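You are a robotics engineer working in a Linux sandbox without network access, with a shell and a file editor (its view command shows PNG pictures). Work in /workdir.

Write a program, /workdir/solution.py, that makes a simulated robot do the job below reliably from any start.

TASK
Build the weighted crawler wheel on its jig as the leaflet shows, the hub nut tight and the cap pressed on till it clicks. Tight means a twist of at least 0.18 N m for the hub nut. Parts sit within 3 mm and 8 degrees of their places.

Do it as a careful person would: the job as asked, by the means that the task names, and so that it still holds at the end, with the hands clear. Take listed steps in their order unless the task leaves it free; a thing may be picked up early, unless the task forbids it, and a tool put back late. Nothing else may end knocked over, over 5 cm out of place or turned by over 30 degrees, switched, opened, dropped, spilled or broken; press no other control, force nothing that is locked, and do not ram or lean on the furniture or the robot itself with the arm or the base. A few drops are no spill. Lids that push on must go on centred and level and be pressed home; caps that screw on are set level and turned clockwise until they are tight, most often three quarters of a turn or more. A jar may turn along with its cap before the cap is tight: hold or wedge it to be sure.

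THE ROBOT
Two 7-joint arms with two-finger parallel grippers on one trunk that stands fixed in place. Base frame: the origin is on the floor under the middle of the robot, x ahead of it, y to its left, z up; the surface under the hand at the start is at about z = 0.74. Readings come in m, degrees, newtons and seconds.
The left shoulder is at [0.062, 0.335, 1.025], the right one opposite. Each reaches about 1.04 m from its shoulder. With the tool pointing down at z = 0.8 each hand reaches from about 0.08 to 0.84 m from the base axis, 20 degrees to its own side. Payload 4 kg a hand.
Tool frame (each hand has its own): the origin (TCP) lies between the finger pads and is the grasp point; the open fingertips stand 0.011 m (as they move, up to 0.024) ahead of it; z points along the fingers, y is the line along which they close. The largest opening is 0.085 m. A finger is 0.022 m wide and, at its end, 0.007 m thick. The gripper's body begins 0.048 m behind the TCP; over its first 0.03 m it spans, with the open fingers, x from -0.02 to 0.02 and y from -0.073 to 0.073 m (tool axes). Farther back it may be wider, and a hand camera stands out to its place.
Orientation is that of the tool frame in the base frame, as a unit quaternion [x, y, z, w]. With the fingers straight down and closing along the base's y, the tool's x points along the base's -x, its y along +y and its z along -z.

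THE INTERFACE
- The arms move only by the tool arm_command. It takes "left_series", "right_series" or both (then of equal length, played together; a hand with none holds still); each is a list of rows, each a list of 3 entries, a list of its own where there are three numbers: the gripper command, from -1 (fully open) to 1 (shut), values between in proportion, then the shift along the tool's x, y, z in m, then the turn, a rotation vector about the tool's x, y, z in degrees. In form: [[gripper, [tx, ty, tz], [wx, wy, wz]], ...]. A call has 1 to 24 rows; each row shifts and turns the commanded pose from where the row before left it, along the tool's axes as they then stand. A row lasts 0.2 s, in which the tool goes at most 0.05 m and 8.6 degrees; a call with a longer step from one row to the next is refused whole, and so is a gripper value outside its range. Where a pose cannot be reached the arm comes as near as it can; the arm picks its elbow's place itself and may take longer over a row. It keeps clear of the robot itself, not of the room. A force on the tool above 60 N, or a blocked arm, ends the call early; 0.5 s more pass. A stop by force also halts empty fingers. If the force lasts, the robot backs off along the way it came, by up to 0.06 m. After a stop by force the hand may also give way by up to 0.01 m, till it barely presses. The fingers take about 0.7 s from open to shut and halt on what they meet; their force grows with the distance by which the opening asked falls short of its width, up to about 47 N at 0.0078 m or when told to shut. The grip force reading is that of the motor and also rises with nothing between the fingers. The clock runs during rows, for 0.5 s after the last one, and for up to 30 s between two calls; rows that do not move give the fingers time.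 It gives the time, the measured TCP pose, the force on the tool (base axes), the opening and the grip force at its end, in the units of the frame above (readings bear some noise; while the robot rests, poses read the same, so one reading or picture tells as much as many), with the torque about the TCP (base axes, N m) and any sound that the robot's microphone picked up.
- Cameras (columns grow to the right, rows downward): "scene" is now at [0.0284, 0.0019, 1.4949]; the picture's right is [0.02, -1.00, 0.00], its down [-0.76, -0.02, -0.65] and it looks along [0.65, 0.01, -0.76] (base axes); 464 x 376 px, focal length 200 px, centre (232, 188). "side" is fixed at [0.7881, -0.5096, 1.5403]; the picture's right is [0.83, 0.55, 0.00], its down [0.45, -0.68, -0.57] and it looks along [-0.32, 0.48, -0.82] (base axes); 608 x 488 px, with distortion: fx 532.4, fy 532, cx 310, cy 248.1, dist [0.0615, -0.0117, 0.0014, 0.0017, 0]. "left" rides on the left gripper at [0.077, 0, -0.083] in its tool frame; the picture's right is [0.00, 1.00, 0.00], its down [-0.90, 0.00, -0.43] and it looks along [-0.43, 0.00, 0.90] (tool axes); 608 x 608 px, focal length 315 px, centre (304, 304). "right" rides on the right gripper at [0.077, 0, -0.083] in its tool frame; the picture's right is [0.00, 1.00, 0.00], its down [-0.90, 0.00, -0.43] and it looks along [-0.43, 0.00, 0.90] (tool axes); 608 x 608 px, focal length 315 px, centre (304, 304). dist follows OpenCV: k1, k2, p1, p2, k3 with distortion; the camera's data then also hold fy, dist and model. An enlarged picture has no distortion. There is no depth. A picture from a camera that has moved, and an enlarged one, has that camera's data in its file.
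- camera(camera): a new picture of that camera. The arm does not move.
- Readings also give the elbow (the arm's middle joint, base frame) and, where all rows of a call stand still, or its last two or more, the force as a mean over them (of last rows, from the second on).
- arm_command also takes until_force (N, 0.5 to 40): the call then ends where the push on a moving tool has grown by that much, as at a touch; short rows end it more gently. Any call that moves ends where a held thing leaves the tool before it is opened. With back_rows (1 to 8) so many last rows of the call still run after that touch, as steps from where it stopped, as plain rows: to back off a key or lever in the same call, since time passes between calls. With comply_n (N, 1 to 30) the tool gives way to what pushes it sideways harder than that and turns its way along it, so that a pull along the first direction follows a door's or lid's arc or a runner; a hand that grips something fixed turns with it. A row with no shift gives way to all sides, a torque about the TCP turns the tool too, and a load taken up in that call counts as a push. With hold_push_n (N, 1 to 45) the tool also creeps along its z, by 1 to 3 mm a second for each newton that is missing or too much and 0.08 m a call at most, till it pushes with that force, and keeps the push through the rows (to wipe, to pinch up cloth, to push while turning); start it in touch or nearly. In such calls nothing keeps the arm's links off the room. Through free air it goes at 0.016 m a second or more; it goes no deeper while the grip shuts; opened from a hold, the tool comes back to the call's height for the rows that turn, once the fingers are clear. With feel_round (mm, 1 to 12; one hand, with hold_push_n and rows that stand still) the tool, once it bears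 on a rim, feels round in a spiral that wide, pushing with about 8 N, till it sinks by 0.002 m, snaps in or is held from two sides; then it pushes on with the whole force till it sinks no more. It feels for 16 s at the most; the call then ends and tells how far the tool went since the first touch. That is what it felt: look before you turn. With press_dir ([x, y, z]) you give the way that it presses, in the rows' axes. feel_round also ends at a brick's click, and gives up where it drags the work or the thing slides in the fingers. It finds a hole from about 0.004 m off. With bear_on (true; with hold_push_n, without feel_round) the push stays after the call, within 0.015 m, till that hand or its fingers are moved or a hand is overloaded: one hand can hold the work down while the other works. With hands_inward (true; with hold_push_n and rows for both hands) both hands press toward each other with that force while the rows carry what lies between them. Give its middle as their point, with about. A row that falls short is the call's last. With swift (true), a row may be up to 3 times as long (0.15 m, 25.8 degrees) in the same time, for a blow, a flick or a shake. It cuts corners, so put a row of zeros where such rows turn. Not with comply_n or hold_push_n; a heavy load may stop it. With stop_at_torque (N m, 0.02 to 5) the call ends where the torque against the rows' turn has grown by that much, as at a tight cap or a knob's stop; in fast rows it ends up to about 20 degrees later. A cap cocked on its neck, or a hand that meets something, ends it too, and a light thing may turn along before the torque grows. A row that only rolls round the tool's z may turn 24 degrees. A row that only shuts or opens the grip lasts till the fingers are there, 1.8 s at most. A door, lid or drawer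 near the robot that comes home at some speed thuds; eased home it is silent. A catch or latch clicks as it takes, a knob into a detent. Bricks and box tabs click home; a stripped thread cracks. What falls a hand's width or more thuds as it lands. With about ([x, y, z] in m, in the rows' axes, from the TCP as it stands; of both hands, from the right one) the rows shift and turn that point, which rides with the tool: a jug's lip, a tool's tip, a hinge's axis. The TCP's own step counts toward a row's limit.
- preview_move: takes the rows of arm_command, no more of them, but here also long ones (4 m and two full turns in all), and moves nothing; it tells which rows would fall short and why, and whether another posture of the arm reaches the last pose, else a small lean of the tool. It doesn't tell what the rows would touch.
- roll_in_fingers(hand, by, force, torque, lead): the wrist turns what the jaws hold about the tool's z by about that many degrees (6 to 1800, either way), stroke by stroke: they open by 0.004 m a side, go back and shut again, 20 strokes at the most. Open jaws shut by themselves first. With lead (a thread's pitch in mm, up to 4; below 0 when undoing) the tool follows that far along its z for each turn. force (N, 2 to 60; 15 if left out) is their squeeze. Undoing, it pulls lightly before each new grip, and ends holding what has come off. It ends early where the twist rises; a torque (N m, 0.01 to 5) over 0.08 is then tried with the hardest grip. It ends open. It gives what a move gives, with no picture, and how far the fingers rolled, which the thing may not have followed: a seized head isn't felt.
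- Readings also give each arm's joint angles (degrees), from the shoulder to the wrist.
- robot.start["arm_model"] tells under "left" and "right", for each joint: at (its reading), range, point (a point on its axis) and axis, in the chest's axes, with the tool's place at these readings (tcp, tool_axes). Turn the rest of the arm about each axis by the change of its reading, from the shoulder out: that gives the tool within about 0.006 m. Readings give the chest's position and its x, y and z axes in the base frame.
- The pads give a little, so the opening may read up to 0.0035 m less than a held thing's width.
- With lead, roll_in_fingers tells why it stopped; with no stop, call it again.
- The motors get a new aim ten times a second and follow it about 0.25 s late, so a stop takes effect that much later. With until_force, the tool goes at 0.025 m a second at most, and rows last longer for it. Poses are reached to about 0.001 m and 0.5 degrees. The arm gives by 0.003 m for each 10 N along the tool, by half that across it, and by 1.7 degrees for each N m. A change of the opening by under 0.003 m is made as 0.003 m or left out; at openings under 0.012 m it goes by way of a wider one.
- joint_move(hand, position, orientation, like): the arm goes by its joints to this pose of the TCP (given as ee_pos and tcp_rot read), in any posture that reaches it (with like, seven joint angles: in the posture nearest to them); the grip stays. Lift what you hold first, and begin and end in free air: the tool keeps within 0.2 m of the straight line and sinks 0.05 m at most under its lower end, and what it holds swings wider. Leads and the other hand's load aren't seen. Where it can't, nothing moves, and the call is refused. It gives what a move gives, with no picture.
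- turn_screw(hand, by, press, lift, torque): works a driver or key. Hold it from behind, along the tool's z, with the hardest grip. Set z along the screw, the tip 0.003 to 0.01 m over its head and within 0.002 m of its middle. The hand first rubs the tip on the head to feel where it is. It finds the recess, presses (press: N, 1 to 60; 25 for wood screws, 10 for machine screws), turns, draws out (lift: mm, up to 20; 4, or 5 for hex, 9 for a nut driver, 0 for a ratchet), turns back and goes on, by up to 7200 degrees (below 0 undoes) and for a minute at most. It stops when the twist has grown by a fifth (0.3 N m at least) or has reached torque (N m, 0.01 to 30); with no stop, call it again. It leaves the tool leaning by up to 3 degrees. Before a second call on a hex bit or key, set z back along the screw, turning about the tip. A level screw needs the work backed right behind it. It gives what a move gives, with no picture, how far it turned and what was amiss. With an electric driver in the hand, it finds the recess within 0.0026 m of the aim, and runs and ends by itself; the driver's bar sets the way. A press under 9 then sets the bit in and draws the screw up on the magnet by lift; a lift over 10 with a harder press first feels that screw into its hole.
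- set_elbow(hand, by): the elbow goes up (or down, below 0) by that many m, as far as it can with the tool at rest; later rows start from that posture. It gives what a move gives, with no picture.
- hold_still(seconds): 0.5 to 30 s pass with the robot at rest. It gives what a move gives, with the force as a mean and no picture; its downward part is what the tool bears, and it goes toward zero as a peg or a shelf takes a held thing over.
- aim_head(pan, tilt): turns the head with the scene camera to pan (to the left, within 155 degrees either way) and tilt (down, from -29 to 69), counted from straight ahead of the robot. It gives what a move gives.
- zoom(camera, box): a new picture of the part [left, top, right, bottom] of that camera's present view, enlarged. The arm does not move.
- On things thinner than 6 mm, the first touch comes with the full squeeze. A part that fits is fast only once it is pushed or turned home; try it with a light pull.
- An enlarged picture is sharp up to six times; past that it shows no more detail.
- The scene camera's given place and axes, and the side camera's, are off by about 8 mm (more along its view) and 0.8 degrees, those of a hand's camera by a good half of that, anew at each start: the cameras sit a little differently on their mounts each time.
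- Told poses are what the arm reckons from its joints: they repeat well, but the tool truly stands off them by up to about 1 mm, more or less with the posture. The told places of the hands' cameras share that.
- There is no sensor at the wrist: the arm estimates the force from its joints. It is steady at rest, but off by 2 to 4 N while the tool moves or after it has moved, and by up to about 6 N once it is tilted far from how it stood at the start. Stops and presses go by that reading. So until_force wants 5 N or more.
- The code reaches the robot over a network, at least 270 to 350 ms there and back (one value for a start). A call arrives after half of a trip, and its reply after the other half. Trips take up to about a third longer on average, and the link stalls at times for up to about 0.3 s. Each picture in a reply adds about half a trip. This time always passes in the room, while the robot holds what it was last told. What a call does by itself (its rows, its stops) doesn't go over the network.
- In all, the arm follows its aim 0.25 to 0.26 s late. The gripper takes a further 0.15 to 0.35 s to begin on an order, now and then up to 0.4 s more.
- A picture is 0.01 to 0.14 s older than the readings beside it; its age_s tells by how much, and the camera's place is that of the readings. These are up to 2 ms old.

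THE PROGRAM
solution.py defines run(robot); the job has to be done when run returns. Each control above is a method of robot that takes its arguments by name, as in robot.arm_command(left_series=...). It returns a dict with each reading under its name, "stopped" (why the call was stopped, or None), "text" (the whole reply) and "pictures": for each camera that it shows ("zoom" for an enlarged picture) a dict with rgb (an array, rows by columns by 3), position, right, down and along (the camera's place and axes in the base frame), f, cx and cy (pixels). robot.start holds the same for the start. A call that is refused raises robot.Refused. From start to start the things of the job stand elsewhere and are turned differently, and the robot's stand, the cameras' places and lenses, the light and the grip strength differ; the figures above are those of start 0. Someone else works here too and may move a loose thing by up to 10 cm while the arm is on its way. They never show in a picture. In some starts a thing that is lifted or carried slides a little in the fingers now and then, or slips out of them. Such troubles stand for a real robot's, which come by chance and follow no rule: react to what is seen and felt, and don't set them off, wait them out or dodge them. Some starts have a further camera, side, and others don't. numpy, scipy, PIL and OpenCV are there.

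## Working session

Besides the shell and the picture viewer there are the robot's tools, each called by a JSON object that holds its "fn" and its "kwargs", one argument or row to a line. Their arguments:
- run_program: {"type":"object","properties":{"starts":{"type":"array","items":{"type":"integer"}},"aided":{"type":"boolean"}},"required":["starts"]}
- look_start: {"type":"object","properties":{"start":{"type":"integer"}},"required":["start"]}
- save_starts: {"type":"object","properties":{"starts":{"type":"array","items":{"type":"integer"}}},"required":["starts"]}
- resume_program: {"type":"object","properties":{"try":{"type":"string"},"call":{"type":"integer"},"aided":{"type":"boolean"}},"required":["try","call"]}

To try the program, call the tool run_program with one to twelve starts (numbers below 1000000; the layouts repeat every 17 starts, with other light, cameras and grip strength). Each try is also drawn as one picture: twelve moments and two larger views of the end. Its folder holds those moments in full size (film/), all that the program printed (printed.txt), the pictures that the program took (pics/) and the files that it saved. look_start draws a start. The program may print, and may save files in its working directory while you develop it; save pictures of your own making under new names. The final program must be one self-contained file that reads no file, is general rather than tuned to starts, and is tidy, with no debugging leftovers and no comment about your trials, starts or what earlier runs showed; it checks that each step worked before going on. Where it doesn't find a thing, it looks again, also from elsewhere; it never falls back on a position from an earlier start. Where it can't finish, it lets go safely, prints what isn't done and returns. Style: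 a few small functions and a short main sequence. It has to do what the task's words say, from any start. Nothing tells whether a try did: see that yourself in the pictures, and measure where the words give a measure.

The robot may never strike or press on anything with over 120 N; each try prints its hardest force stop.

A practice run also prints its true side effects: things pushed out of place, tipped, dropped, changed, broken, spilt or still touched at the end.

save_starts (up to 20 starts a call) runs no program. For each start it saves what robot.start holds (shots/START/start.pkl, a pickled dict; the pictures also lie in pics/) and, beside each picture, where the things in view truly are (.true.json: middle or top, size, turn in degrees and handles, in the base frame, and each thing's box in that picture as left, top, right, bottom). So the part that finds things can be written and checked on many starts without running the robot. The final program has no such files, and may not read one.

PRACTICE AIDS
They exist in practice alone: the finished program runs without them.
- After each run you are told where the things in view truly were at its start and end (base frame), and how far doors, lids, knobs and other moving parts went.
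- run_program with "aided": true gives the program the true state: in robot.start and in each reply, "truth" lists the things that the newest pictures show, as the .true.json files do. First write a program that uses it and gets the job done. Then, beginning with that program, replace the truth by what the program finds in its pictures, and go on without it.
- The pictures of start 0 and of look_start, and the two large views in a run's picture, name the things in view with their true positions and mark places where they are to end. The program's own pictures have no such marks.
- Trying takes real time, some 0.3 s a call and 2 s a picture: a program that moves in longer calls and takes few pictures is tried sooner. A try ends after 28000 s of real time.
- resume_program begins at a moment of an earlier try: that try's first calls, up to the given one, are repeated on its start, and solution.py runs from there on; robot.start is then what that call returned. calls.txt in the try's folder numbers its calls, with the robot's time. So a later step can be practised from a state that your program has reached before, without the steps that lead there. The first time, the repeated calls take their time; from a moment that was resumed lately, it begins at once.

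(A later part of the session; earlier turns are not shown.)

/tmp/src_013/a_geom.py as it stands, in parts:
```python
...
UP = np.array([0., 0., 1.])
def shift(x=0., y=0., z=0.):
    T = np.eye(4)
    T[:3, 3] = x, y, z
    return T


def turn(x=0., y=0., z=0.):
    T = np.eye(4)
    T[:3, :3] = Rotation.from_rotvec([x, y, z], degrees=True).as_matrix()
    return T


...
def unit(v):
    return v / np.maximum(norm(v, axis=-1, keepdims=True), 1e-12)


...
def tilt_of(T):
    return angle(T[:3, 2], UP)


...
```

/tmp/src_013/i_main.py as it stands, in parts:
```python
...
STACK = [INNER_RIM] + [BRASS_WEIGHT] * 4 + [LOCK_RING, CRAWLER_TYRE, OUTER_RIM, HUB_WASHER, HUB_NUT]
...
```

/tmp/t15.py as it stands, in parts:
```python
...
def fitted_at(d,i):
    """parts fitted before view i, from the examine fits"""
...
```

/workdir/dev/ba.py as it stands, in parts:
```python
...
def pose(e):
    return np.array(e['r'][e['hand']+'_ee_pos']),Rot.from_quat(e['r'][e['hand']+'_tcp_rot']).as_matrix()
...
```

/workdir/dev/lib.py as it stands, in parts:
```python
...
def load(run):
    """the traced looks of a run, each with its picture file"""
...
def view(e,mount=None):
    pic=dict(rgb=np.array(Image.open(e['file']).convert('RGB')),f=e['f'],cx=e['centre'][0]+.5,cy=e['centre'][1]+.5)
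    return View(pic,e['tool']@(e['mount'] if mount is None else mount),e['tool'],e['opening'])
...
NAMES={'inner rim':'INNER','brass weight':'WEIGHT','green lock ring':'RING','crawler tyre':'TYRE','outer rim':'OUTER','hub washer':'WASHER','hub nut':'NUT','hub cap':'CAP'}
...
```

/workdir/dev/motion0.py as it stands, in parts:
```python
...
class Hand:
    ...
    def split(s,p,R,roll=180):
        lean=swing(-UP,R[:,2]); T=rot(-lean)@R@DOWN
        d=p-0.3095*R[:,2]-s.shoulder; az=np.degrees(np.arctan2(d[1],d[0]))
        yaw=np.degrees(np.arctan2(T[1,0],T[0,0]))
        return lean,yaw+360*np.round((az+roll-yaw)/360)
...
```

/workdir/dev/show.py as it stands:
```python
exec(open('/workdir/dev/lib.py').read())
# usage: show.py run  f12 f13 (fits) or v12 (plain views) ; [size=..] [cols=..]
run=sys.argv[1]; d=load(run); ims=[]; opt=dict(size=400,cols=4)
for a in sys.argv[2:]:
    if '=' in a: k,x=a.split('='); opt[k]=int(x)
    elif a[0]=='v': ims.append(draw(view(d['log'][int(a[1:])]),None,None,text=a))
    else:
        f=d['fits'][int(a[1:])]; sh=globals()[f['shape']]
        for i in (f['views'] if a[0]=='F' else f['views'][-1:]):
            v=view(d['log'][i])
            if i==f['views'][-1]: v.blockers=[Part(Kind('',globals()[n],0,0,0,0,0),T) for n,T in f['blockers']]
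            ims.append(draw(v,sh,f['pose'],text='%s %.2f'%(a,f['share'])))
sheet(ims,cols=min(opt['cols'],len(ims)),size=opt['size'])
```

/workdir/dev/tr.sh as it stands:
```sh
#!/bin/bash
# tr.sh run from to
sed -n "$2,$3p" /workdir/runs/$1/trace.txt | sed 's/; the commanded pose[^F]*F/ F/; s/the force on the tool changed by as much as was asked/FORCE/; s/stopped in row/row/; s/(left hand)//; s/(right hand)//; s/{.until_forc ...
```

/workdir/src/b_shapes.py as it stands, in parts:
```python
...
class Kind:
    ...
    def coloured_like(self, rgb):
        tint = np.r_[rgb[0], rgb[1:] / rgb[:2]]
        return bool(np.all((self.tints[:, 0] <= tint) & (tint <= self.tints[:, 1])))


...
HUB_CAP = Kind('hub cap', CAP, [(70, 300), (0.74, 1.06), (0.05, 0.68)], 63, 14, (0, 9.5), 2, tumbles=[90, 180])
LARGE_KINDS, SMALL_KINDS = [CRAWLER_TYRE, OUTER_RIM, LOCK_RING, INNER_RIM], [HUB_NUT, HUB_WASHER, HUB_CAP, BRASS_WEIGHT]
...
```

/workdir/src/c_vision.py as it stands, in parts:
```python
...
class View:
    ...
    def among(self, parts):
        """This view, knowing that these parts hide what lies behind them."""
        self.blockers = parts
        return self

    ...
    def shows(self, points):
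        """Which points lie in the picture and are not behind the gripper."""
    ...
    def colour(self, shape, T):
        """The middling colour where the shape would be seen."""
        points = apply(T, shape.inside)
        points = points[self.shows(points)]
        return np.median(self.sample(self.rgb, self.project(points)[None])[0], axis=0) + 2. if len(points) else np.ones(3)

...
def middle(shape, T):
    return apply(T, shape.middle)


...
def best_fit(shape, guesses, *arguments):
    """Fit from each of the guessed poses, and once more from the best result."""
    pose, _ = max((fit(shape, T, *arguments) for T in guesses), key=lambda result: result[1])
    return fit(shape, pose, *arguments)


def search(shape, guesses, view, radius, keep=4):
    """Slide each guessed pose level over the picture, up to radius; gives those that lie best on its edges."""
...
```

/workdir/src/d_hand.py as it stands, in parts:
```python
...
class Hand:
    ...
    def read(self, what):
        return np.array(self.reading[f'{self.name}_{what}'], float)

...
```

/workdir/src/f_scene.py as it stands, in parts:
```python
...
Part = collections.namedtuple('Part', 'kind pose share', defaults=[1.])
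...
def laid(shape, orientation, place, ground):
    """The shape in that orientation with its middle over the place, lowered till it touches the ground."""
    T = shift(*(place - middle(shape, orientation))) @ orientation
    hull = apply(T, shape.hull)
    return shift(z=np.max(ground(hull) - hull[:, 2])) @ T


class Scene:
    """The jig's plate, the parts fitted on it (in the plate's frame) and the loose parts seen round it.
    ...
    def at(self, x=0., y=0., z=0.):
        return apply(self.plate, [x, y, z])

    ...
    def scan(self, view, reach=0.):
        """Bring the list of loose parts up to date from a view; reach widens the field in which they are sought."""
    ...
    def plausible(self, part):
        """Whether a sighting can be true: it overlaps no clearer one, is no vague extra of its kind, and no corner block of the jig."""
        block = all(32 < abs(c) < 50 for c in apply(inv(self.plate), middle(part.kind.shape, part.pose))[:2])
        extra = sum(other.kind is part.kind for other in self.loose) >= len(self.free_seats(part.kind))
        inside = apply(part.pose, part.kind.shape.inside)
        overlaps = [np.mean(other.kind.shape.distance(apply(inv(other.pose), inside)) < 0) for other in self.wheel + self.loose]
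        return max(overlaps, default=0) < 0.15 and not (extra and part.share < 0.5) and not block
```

View /tmp/m1.png

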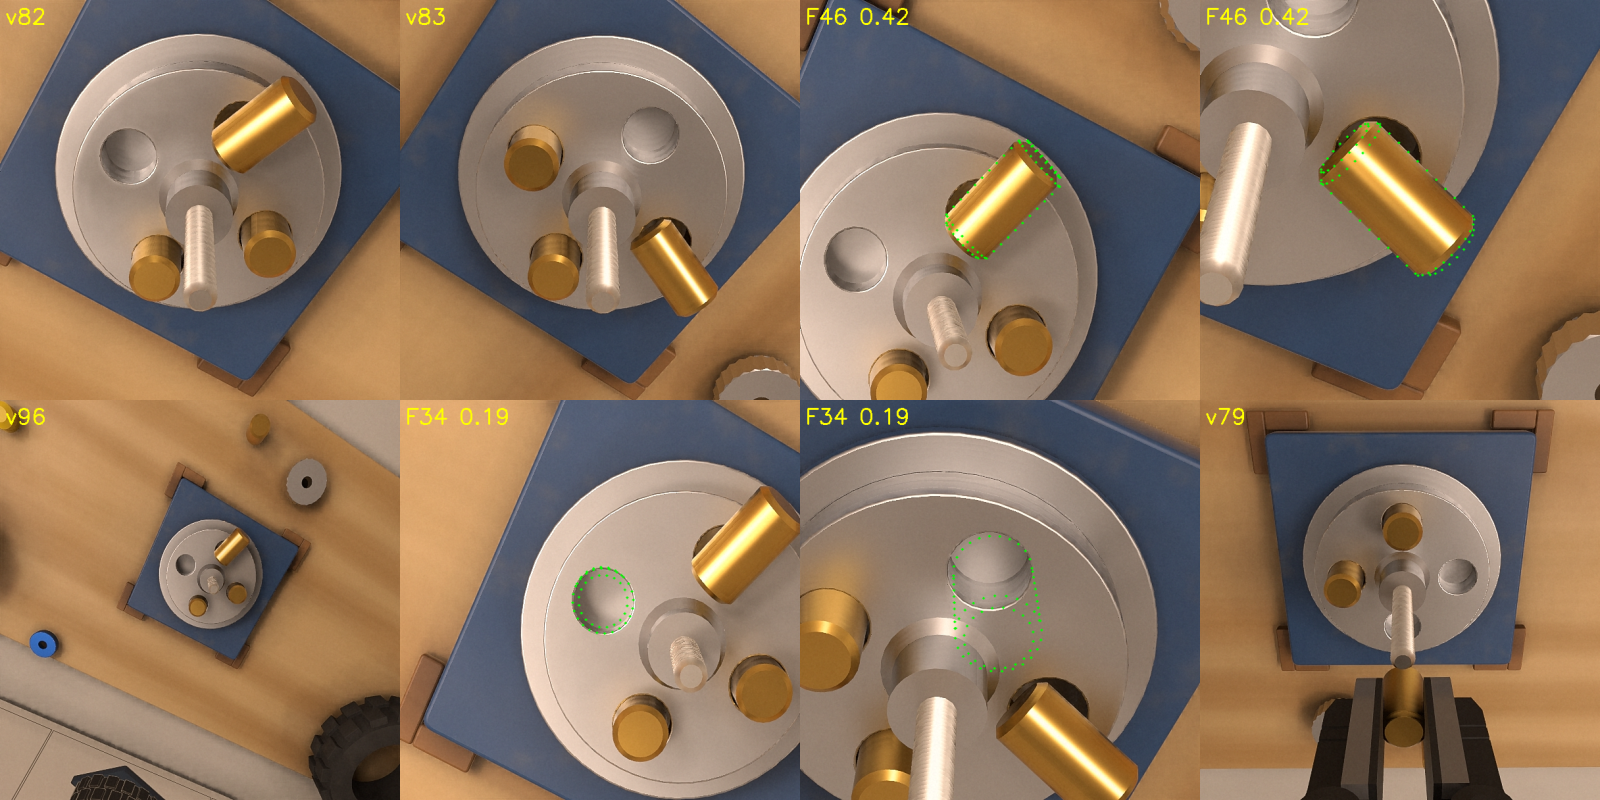

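```bash
cd /workdir; cat dev/lib.py; python3 - <<'E'
exec(open('/workdir/dev/lib.py').read())
for run,a,b in (('015_start25',139,160),('015_start38',75,112)):
    d=load(run)
    print(run,[(e['i'],e['radius'] and int(e['radius'])) for e in d['log'][a:b]])
E
dev/tr.sh 015_start38 77 112 170
```

```text
import pickle,glob,json,os,sys
from PIL import Image
for _f in sorted(glob.glob('/workdir/src/*.py')): exec(compile(open(_f).read(),_f,'exec'))
np.set_printoptions(precision=2,suppress=True,linewidth=200)
def load(run):
    """the traced looks of a run, each with its picture file"""
    d=pickle.load(open(f'/workdir/runs/{run}/log.pkl','rb'))
    cache=f'/workdir/runs/{run}/sums.pkl'
    if os.path.exists(cache): sums=pickle.load(open(cache,'rb'))
    else:
        sums={int(np.array(Image.open(f).convert('RGB')).astype('i8').sum()):f for f in sorted(glob.glob(f'/workdir/runs/{run}/pics/*.png'))}
        pickle.dump(sums,open(cache,'wb'))
    for i,e in enumerate(d['log']): e['file']=sums.get(e['sum']); e['i']=i
    return d
def view(e,mount=None):
    pic=dict(rgb=np.array(Image.open(e['file']).convert('RGB')),f=e['f'],cx=e['centre'][0]+.5,cy=e['centre'][1]+.5)
    return View(pic,e['tool']@(e['mount'] if mount is None else mount),e['tool'],e['opening'])
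def sheet(ims,out='/tmp/m.png',cols=4,size=400):
    ims=[cv2.resize(np.asarray(i),(size,size),interpolation=cv2.INTER_AREA) for i in ims]
    while len(ims)%cols: ims.append(ims[0]*0)
    Image.fromarray(np.vstack([np.hstack(ims[k:k+cols]) for k in range(0,len(ims),cols)])).save(out)
def draw(v,shape,T,im=None,colour=(0,255,0),text=None):
    im=v.rgb.copy() if im is None else im
    if T is not None:
        for p in v.outline(shape,T)[1]: cv2.circle(im,tuple(int(a) for a in np.round(p*16)),22,colour,-1,cv2.LINE_AA,4)
    if text: cv2.putText(im,text,(8,36),0,1.1,(255,255,0),2)
    return im
NAMES={'inner rim':'INNER','brass weight':'WEIGHT','green lock ring':'RING','crawler tyre':'TYRE','outer rim':'OUTER','hub washer':'WASHER','hub nut':'NUT','hub cap':'CAP'}
def truth(start):
    best={}
    for f in glob.glob(f'/workdir/shots/{start%17}/pics/*.true.json'):
        for t in json.load(open(f))['things']:
            if t['name'] in NAMES: best[(t['name'],tuple(t['centre']))]=t
    return list(best.values())
015_start25 [(139, 75), (140, 82), (141, 82), (142, 120), (143, 120), (144, 120), (145, 120), (146, 120), (147, 120), (148, 120), (149, 120), (150, 160), (151, 160), (152, 160), (153, 160), (154, 160), (155, 160), (156, 160), (157, 160), (158, 125), (159, None)]
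015_start38 [(75, 120), (76, 120), (77, 120), (78, 120), (79, 120), (80, 120), (81, 160), (82, 160), (83, 160), (84, 160), (85, 125), (86, 25), (87, 25), (88, 25), (89, 25), (90, 61), (91, 25), (92, 48), (93, 48), (94, 125), (95, None), (96, 83), (97, 48), (98, 48), (99, 120), (100, 120), (101, 120), (102, 120), (103, 120), (104, 120), (105, 120), (106, 120), (107, 160), (108, 160), (109, 160), (110, 160), (111, 160)]
!! DROP brass weight hand at [ 0.36 17.66 84.77]
!! TROUBLE dropped on purpose
 [l t=476] grip 24.4 F [ 0.2 -0.5 -0.9] p [615.3 123.2 840.5] w 24.4
 [l t=479] grip 85.0 F [ 0. 0.6 -1.2] p [615.6 123.9 870.4] w 84.8
 fit#27 locate INNER v[70] share 0.72 at [614.77 105.17 789.12] tilt 0.0 d [-0.17 -0.37 -0. ] r [ 0. 0. -0.23]
 fit#28 examine WEIGHT v[71, 72] share 0.07 at [616.41 84.65 776.53] tilt 0.7 d [ 0.1 -0.18 -0.1 ] r [ 0.21 0.65 -0. ]
 fit#29 inspect WEIGHT v[86, 87] share 0.77 at [ 712.17 -117.74 756.73] tilt 0.1 d [ 0. -0. -0.] r [ 0.01 -0.01 0.1 ]
 TRUE ('brass weight', array([ 96.78, -223.27, 1.27]), 0) est [ 96.95 -223. 1. ] 0
PICK brass weight right t=610 cost 1.4 lean 0/0/0 held [ 0. 0. 36.] stretch 690/700 roll 57/53 goal [ 0. -19. 4.]
 [r t=613] grip 24.0 F [ 0.8 1.7 -0.8] p [ 724.3 -116.1 849.5] w 24.4
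 fit#30 pick WEIGHT v[87, 88] share 0.82 at [ 711.92 -117.46 756.62] tilt 0.0 d [-0.25 0.27 -0.11] r [0.06 0.09 0.01]
 [r t=624] uf12 F [0.7 0.5 0.8] p [ 711.2 -117.3 781.3] w 24.4
 [r t=626] grip 3.0 F [0.6 0.7 1.2] p [ 711.3 -117.4 781.6] w 12.0
 fit#31 check_load WEIGHT v[89] share 0.82 at [614.74 85.48 816.07] tilt 1.3 d [0.42 0.13 0.48] r [-1.07 -0.44 -0. ]
 LOAD [0.42 0.13 0.48] [-1.07 -0.44 -0. ] true-est [ 0.48 -0.26 0.07]
 fit#32 locate INNER v[90] share 0.66 at [614.61 104.6 789.22] tilt 0.0 d [ 0.12 0.22 -0.01] r [ 0. 0. -0.18]
 fit#33 check_load WEIGHT v[91] share 0.83 at [614.16 86.01 794.09] tilt 0.2 d [-0.05 0.01 0.1 ] r [-0.04 0.05 -0. ]
 LOAD [-0.05 0.01 0.1 ] [-0.04 0.05 -0. ] true-est [ 0.02 0.15 -0.91]
 [r t=638] uf9 F [0.1 1.1 3.2] p [614.4 85.8 795.5] w 12.0
 GAP -0.8 
 [r t=639] grip 18.0 F [0. 0.7 2.2] p [614.6 85.8 794.8] w 18.4
 [r t=642] grip 85.0 F [ 1.4 -0.5 0.2] p [614.5 85.6 869. ] w 85.2
 fit#34 examine WEIGHT v[92, 93] share 0.68 at [614.44 85.75 771.1 ] tilt 1.6 d [-0.13 0.11 0.37] r [0.39 1.54 0.02]
!! TROUBLE the brass weight is not where it was
 [l t=687] grip 85.0 F [-0.7 -0.3 -0.3] p [783.1 66.1 916.6] w 84.8
 [l t=689] grip 85.0 F [-0.9 0.8 -0.6] p [782.8 67.1 947. ] w 84.8
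 fit#35 locate INNER v[96] share 0.71 at [614.56 105.22 789.11] tilt 0.0 d [ 0.02 0.01 -0. ] r [-0. 0. 0.]
 fit#36 examine WEIGHT v[97, 98] share 0.04 at [612.43 124.35 770.48] tilt 2.7 d [ 0.21 -0.15 -0.15] r [-1.54 -2.25 -0.01]
!! TROUBLE the brass weight is not where it was
 [l t=914] grip 85.0 F [-1.4 2.4 -1.3] p [755.4 439.9 918.8] w 84.8
 [l t=916] grip 85.0 F [-0.8 -0.5 -0.9] p [755.5 439.6 948.9] w 84.8
 fit#37 locate INNER v[121] share 0.72 at [614.62 105.02 789.11] tilt 0.0 d [ 0.01 0. -0.01] r [0. 0. 0.]
 fit#38 examine WEIGHT v[122, 123] share 0.04 at [612.34 124.68 770.46] tilt 2.8 d [ 0.36 -0.16 -0.16] r [-1.79 -2.13 -0.02]
 fit#39 inspect WEIGHT v[141, 142] share 0.05 at [752.98 413.75 744.96] tilt 92.3 d [-0.24 0.48 -0.82] r [2.36 0.19 2.11]
!! TROUBLE what looked like the brass weight is not
 [l t=1099] grip 85.0 F [-0.2 -0.3 -2.3] p [765.1 395.2 866.5] w 84.8
```

```bash
cd /workdir; python3 dev/show.py 015_start38 v71 v72 v97 v98 size=380 cols=4; cp /tmp/m.png /tmp/m1.png; python3 dev/show.py 015_start25 v140 v141 v142 v158 size=380 cols=4; python3 -c "
from PIL import Image; import numpy as np
Image.fromarray(np.vstack([np.array(Image.open(f)) for f in ('/tmp/m1.png','/tmp/m.png')])).save('/tmp/m1.png')"
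```

```text
(no output)
```

View /tmp/m1.png

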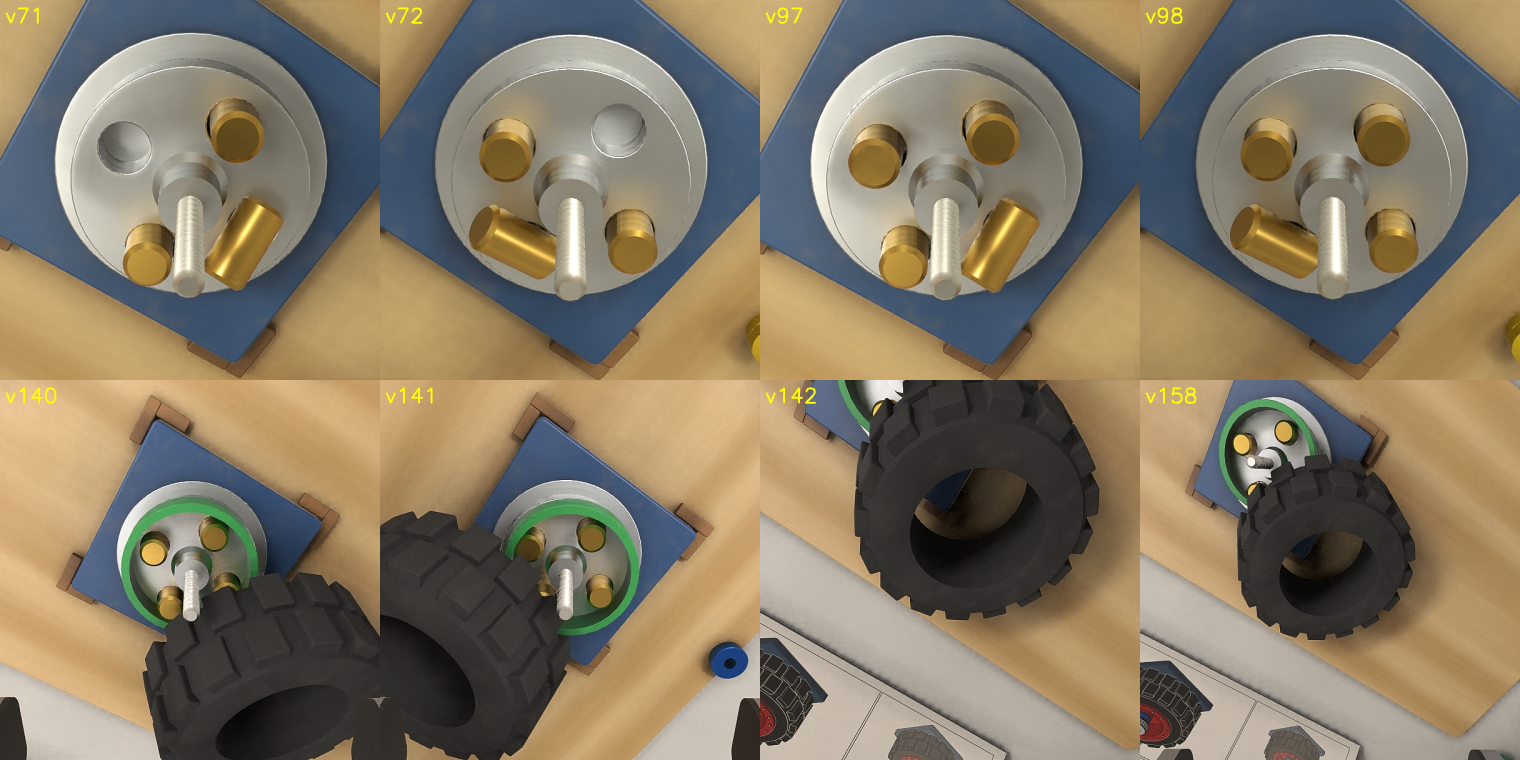

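```bash
cd /workdir; cp -r src /tmp/src_015; cat > /tmp/t20.py <<'E'
exec(open('/tmp/t15.py').read().split("if __name__")[0])
from concurrent.futures import ProcessPoolExecutor
def fitted_ok(d,i):
    out=fitted_at(d,i); return out
def job(a):
    run,i=a; d=load(run); e=d['log'][i]
    sc=Scene(e['plate'],fitted_at(d,i)); v=view(e); sc.mishap=True; t0=time.process_time()
    sc.scan(v,100 if e['radius']==125 else max(0,e['radius']-120))
    tr=[(t['name'],(1000*np.array(t['centre'])-sc.at()).round().tolist(),t['tilt']) for t in e['truth'] if t['name'] in NAMES and t['tilt']>8]
    return '%s %d r%d n%d %.0fs'%(run[-2:],i,e['radius'],len(sc.fitted),time.process_time()-t0)+' '+str([(p.kind.name[-6:],(middle(p.kind.shape,p.pose)-sc.at()).round().astype(int).tolist(),round(tilt_of(p.pose)),round(float(p.share),2)) for p in sc.loose if norm((p.pose[:3,3]-sc.at())[:2])<85 or tilt_of(p.pose)>8])+(' TRUE '+str(tr) if i in (82,71,142) else '')
jobs=[('015_start33',i) for i in [82,83]+list(range(84,97))]+[('015_start38',i) for i in [71,72,97,98]+list(range(73,85))+[94]]+[('015_start25',i) for i in range(140,159)]
with ProcessPoolExecutor(os.cpu_count()) as ex:
    for r in ex.map(job,jobs):
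        if not r.endswith('[]'): print(r)
E
nproc; OMP_NUM_THREADS=1 python3 /tmp/t20.py
```

```text
2
33 82 r48 n3 3s [('tyre', [-12, -5, 16], 6, 0.37)] TRUE [('brass weight', [-23.0, 3.0, 20.0], 77)]
33 83 r48 n3 5s [('ub nut', [-79, 27, -4], 3, 0.74)]
33 87 r120 n3 7s [('ub nut', [-79, 27, -4], 1, 0.84)]
33 91 r120 n3 5s [('ub nut', [-79, 26, -4], 1, 0.75)]
33 92 r160 n3 11s [('washer', [103, -91, -11], 13, 0.75), ('weight', [0, 15, 35], 2, 0.47), ('weight', [178, -71, -10], 89, 0.37)]
33 95 r160 n3 9s [('ub nut', [-79, 27, -4], 4, 0.85), ('weight', [12, -1, 39], 2, 0.37)]
33 96 r125 n3 8s [('ub nut', [-79, 27, -4], 1, 0.76), ('washer', [105, -92, -11], 9, 0.57), ('weight', [-1, -20, 25], 3, 0.41)]
38 71 r48 n3 3s [] TRUE [('brass weight', [3.0, 17.0, 19.0], 70), ('hub washer', [-119.0, -48.0, -9.0], 22), ('hub nut', [119.0, -15.0, -7.0], 25)]
38 72 r48 n3 4s [('tyre', [6, -8, 9], 1, 0.45), ('weight', [3, -22, 27], 19, 0.51)]
38 73 r120 n3 6s [('ub nut', [120, -14, -8], 22, 0.6), ('ub cap', [51, 38, -3], 89, 0.34)]
38 76 r120 n3 7s [('ub cap', [-82, 6, -4], 1, 0.74), ('washer', [-119, -47, -9], 21, 0.58)]
38 77 r120 n3 7s [('ub nut', [120, -14, -7], 27, 0.66)]
38 80 r120 n3 5s [('tyre', [-18, -9, 22], 1, 0.37), ('ub cap', [-83, 6, -4], 1, 0.76), ('washer', [-119, -46, -11], 14, 0.52)]
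38 81 r160 n3 10s [('ub nut', [120, -14, -7], 28, 0.59), ('weight', [189, -77, -10], 90, 0.34)]
38 82 r160 n3 2s [] TRUE [('brass weight', [3.0, 18.0, 19.0], 70), ('hub washer', [-119.0, -47.0, -9.0], 22), ('hub nut', [119.0, -14.0, -7.0], 25)]
38 83 r160 n3 3s [('er rim', [93, -119, 0], 12, 0.34)]
38 84 r160 n3 12s [('ub cap', [-83, 6, -4], 1, 0.84)]
38 94 r125 n4 4s [('ub nut', [120, -13, -7], 25, 0.67)]
25 140 r82 n6 8s [('ub cap', [-4, -19, 32], 5, 0.42)]
25 142 r120 n6 7s [] TRUE [('crawler tyre', [30.0, 58.0, 34.0], 27), ('outer rim', [-122.0, -135.0, -1.0], 9)]
25 146 r120 n6 6s [('ub nut', [28, 28, 41], 90, 0.45)]
25 149 r120 n6 7s [('er rim', [-122, -135, -3], 8, 0.7), ('washer', [-107, 3, -11], 13, 0.59)]
25 152 r160 n6 1s [('er rim', [-122, -135, -3], 9, 0.74)]
25 153 r160 n6 8s [('er rim', [-122, -135, -3], 8, 0.58), ('washer', [-107, 1, -11], 10, 0.66)]
25 154 r160 n6 7s [('ub nut', [193, 78, -3], 86, 0.37)]
25 155 r160 n6 2s [('tyre', [33, 66, 35], 1, 0.46), ('ub nut', [202, 141, -3], 89, 0.55)]
```

```bash
cd /workdir; cat > /tmp/t21.py <<'E'
exec(open('/tmp/t15.py').read().split("if __name__")[0])
from concurrent.futures import ProcessPoolExecutor
def astray(self, kind, views):
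    shape, large = kind.shape, kind in LARGE_KINDS
    step = 35 if large else 20
    places = [self.at(x, y) for x, y in step * (np.array(list(np.ndindex(7, 7))) - 3) if np.hypot(x, y) < 2.9 * step]
    tilts = (0, 12, 24, 36) if large else (0, 25, 50, 75, 100)
    orientations = [turn(z=a) @ turn(y=tilt) for tilt in tilts for a in np.linspace(0, 360, 1 + int(15 * np.sin(np.radians(tilt))**0.5), endpoint=False)]
    found = []
    for place in places:
        if views[0].shows(place[None] + 20 * UP)[0]:
            guesses = [laid(shape, R, place, self.ground) for R in orientations]
            for T in search(shape, guesses, views[0], 0.7 * step, 2):
                if kind.coloured_like(views[0].colour(shape, T)):
                    ray = unit(views[0].eye - middle(shape, T))
                    deeper = search(shape, [shift(*d * ray) @ T for d in range(-30, 21, 3)], views[1], 1.5, 1)[0]
                    pose, share = best_fit(shape, [deeper], views, [4, 4, 4, 12, 12, 12], 2)
                    if all(kind.coloured_like(view.colour(shape, pose)) for view in views) and self.plausible(Part(kind, pose, 1)):
                        found.append(Part(kind, pose, share))
    return sorted(found, key=lambda part: -part.share)
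def job(a):
    run,idx,kind,n=a; d=load(run); E=[d['log'][i] for i in idx]; kind=globals()[kind]
    sc=Scene(E[0]['plate'],fitted_at(d,idx[0] if n is None else n)); t0=time.process_time()
    vs=[view(e).among(sc.wheel) for e in E]
    f=astray(sc,kind,vs)
    tr=[((1000*np.array(t['centre'])-sc.at()).round().tolist(),t['tilt']) for t in E[0]['truth'] if t['name'] in NAMES and t['tilt']>8 and norm(1000*np.array(t['centre'])-sc.at())<100]
    return '%s %s %s n%d %.0fs'%(run[-2:],idx,kind.name,len(sc.fitted),time.process_time()-t0)+' '+str([((middle(p.kind.shape,p.pose)-sc.at()).round().astype(int).tolist(),round(tilt_of(p.pose)),round(float(p.share),2)) for p in f[:3]])+' TRUE '+str(tr)
if __name__=='__main__':
  jobs=[('015_start33',p,'BRASS_WEIGHT',None) for p in [(82,83),(83,82),(101,102),(96,97)]]+[('015_start38',p,'BRASS_WEIGHT',None) for p in [(71,72),(72,71),(97,98),(98,97)]]
  jobs+=[('015_start25',p,'CRAWLER_TYRE',None) for p in [(158,142),(142,158),(158,155),(155,158),(158,150)]]
  with ProcessPoolExecutor(2) as ex:
    for r in ex.map(job,jobs): print(r)
E
OMP_NUM_THREADS=1 python3 /tmp/t21.py
```

```text
33 (82, 83) brass weight n3 5s [([-24, 2, 20], 77, 0.64), ([-24, 2, 20], 77, 0.63), ([-24, 2, 20], 77, 0.63)] TRUE [([-23.0, 3.0, 20.0], 77)]
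33 (83, 82) brass weight n3 5s [([-24, 2, 20], 103, 0.66), ([-24, 2, 20], 103, 0.66), ([-24, 2, 20], 77, 0.64)] TRUE [([-23.0, 3.0, 20.0], 77)]
33 (101, 102) brass weight n3 5s [([-24, 2, 20], 77, 0.72), ([-24, 2, 20], 77, 0.72), ([-24, 2, 20], 77, 0.72)] TRUE [([-23.0, 3.0, 20.0], 77)]
33 (96, 97) brass weight n3 5s [([-23, 1, 20], 77, 0.52), ([-23, 1, 20], 77, 0.52), ([-23, 1, 20], 103, 0.48)] TRUE [([-23.0, 3.0, 20.0], 77)]
38 (71, 72) brass weight n3 5s [([3, 17, 19], 70, 0.7), ([5, 21, 25], 73, 0.19), ([14, -16, 27], 21, 0.1)] TRUE [([3.0, 17.0, 19.0], 70)]
38 (72, 71) brass weight n3 5s [([3, 18, 20], 70, 0.7), ([3, 18, 20], 70, 0.69), ([3, 18, 18], 64, 0.21)] TRUE [([3.0, 17.0, 19.0], 70)]
38 (97, 98) brass weight n4 5s [([3, 18, 19], 69, 0.63), ([3, 17, 22], 71, 0.1), ([15, -15, 27], 23, 0.04)] TRUE [([3.0, 17.0, 19.0], 69)]
38 (98, 97) brass weight n4 5s [([3, 18, 20], 69, 0.63), ([3, 18, 20], 69, 0.63), ([3, 15, 23], 104, 0.18)] TRUE [([3.0, 17.0, 19.0], 69)]
25 (158, 142) tyre n6 7s [([29, 58, 35], 26, 0.75), ([34, 64, 44], 12, 0.26), ([27, 55, 47], 13, 0.17)] TRUE [([30.0, 58.0, 34.0], 27)]
25 (142, 158) tyre n6 5s [([28, 58, 35], 26, 0.75), ([28, 60, 36], 13, 0.26), ([21, 56, 56], 24, 0.21)] TRUE [([30.0, 58.0, 34.0], 27)]
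25 (158, 155) tyre n6 6s [([30, 59, 35], 23, 0.25), ([29, 58, 34], 33, 0.22), ([27, 56, 29], 12, 0.15)] TRUE [([30.0, 58.0, 34.0], 27)]
25 (155, 158) tyre n6 2s [([29, 58, 34], 26, 0.71), ([27, 61, 37], 25, 0.22), ([40, 73, 44], 24, 0.2)] TRUE [([30.0, 58.0, 34.0], 27)]
25 (158, 150) tyre n6 7s [([31, 59, 28], 26, 0.27), ([37, 63, 38], 12, 0.18), ([1, 12, 55], 13, 0.15)] TRUE [([30.0, 58.0, 34.0], 27)]
```

```bash
cd /workdir; cat > /tmp/t22.py <<'E'
exec(open('/tmp/t21.py').read().split("if __name__=='__main__':\n  jobs")[0])
KN={v:k for k,v in globals().items() if isinstance(v,Kind)}
jobs=[]
for run in ('013_start28','013_start36','013_start37'):
    d=load(run); ex=[f for f in d['fits'] if f['who']=='examine' and f['share']>0.3]
    for f in ex:
        n=len(fitted_at(d,f['views'][-1]+1)); S=STACK+[HUB_CAP]
        if n<len(S) and n not in (2,3): jobs.append((run,tuple(f['views']),KN[S[n]],f['views'][-1]+1))
for run in ('015_start30','015_start32'):
    d=load(run); f=[f for f in d['fits'] if f['who']=='examine' and f['shape']=='WASHER'][:2]
    jobs+=[(run,tuple(g['views']),'HUB_WASHER',None) for g in f]
with ProcessPoolExecutor(2) as ex:
    for r in ex.map(job,jobs): print(r[:170])
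E
OMP_NUM_THREADS=1 python3 /tmp/t22.py
```

```text
28 (44, 45) brass weight n1 4s [([18, 60, 0], 101, 0.05), ([-57, -27, 2], 87, 0.04), ([-9, 64, -14], 107, 0.01)] TRUE []
28 (71, 72) brass weight n4 6s [([2, -18, 24], 49, 0.1)] TRUE []
28 (80, 81) lock ring n5 2s [] TRUE []
28 (89, 90) tyre n6 2s [([-41, 1, 76], 37, 0.06)] TRUE []
28 (99, 100) outer rim n7 5s [] TRUE []
28 (108, 109) hub washer n8 7s [] TRUE []
28 (117, 118) hub nut n9 3s [] TRUE []
28 (126, 127) hub cap n10 3s [] TRUE []
28 (128, 129) hub cap n10 3s [] TRUE []
28 (137, 138) hub cap n10 3s [] TRUE []
36 (33, 34) brass weight n1 4s [([-39, 56, 11], 65, 0.04), ([35, 67, -16], 74, 0.03), ([-10, 60, -4], 77, 0.01)] TRUE []
36 (60, 61) brass weight n4 6s [([-14, -51, -4], 35, 0.01)] TRUE []
36 (91, 92) lock ring n5 1s [] TRUE []
36 (100, 101) tyre n6 2s [([-1, 66, 44], 21, 0.08), ([4, -33, 66], 36, 0.08)] TRUE []
36 (109, 110) outer rim n7 5s [] TRUE []
36 (118, 119) hub washer n8 6s [] TRUE []
36 (127, 128) hub nut n9 3s [] TRUE []
36 (136, 137) hub cap n10 3s [] TRUE []
36 (138, 139) hub cap n10 3s [] TRUE []
36 (147, 148) hub cap n10 3s [] TRUE []
37 (33, 34) brass weight n1 3s [([-16, 1, 21], 101, 0.08), ([3, 10, 32], 102, 0.08)] TRUE []
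37 (63, 64) brass weight n4 6s [([1, -19, 22], 51, 0.1), ([15, -2, 28], 52, 0.05), ([-19, 55, 13], 98, 0.04)] TRUE []
37 (72, 73) lock ring n5 1s [] TRUE []
37 (81, 82) tyre n6 6s [([-7, -3, 45], 13, 0.17), ([-8, -1, 41], 12, 0.14), ([-10, -9, 47], 25, 0.13)] TRUE []
37 (91, 92) outer rim n7 5s [] TRUE []
37 (100, 101) hub washer n8 7s [] TRUE []
37 (121, 122) hub nut n9 3s [([19, -44, 57], 41, 0.0)] TRUE []
37 (146, 147) hub cap n10 4s [] TRUE []
37 (148, 149) hub cap n10 3s [] TRUE []
37 (157, 158) hub cap n10 3s [] TRUE []
30 (231, 232) hub washer n8 4s [([2, -17, 41], 90, 0.67), ([5, -17, 46], 79, 0.28), ([6, -17, 45], 102, 0.27)] TRUE [([2.0, -16.0, 40.0], 90)]
30 (248, 249) hub washer n8 4s [([4, -17, 45], 102, 0.29), ([5, -17, 47], 79, 0.28)] TRUE [([2.0, -16.0, 40.0], 90)]
32 (244, 245) hub washer n8 4s [([4, 18, 41], 51, 0.89), ([6, 16, 43], 101, 0.05)] TRUE [([-1.0, -18.0, 15.0], 180), ([3.0, 19.0, 41.0], 51)]
```

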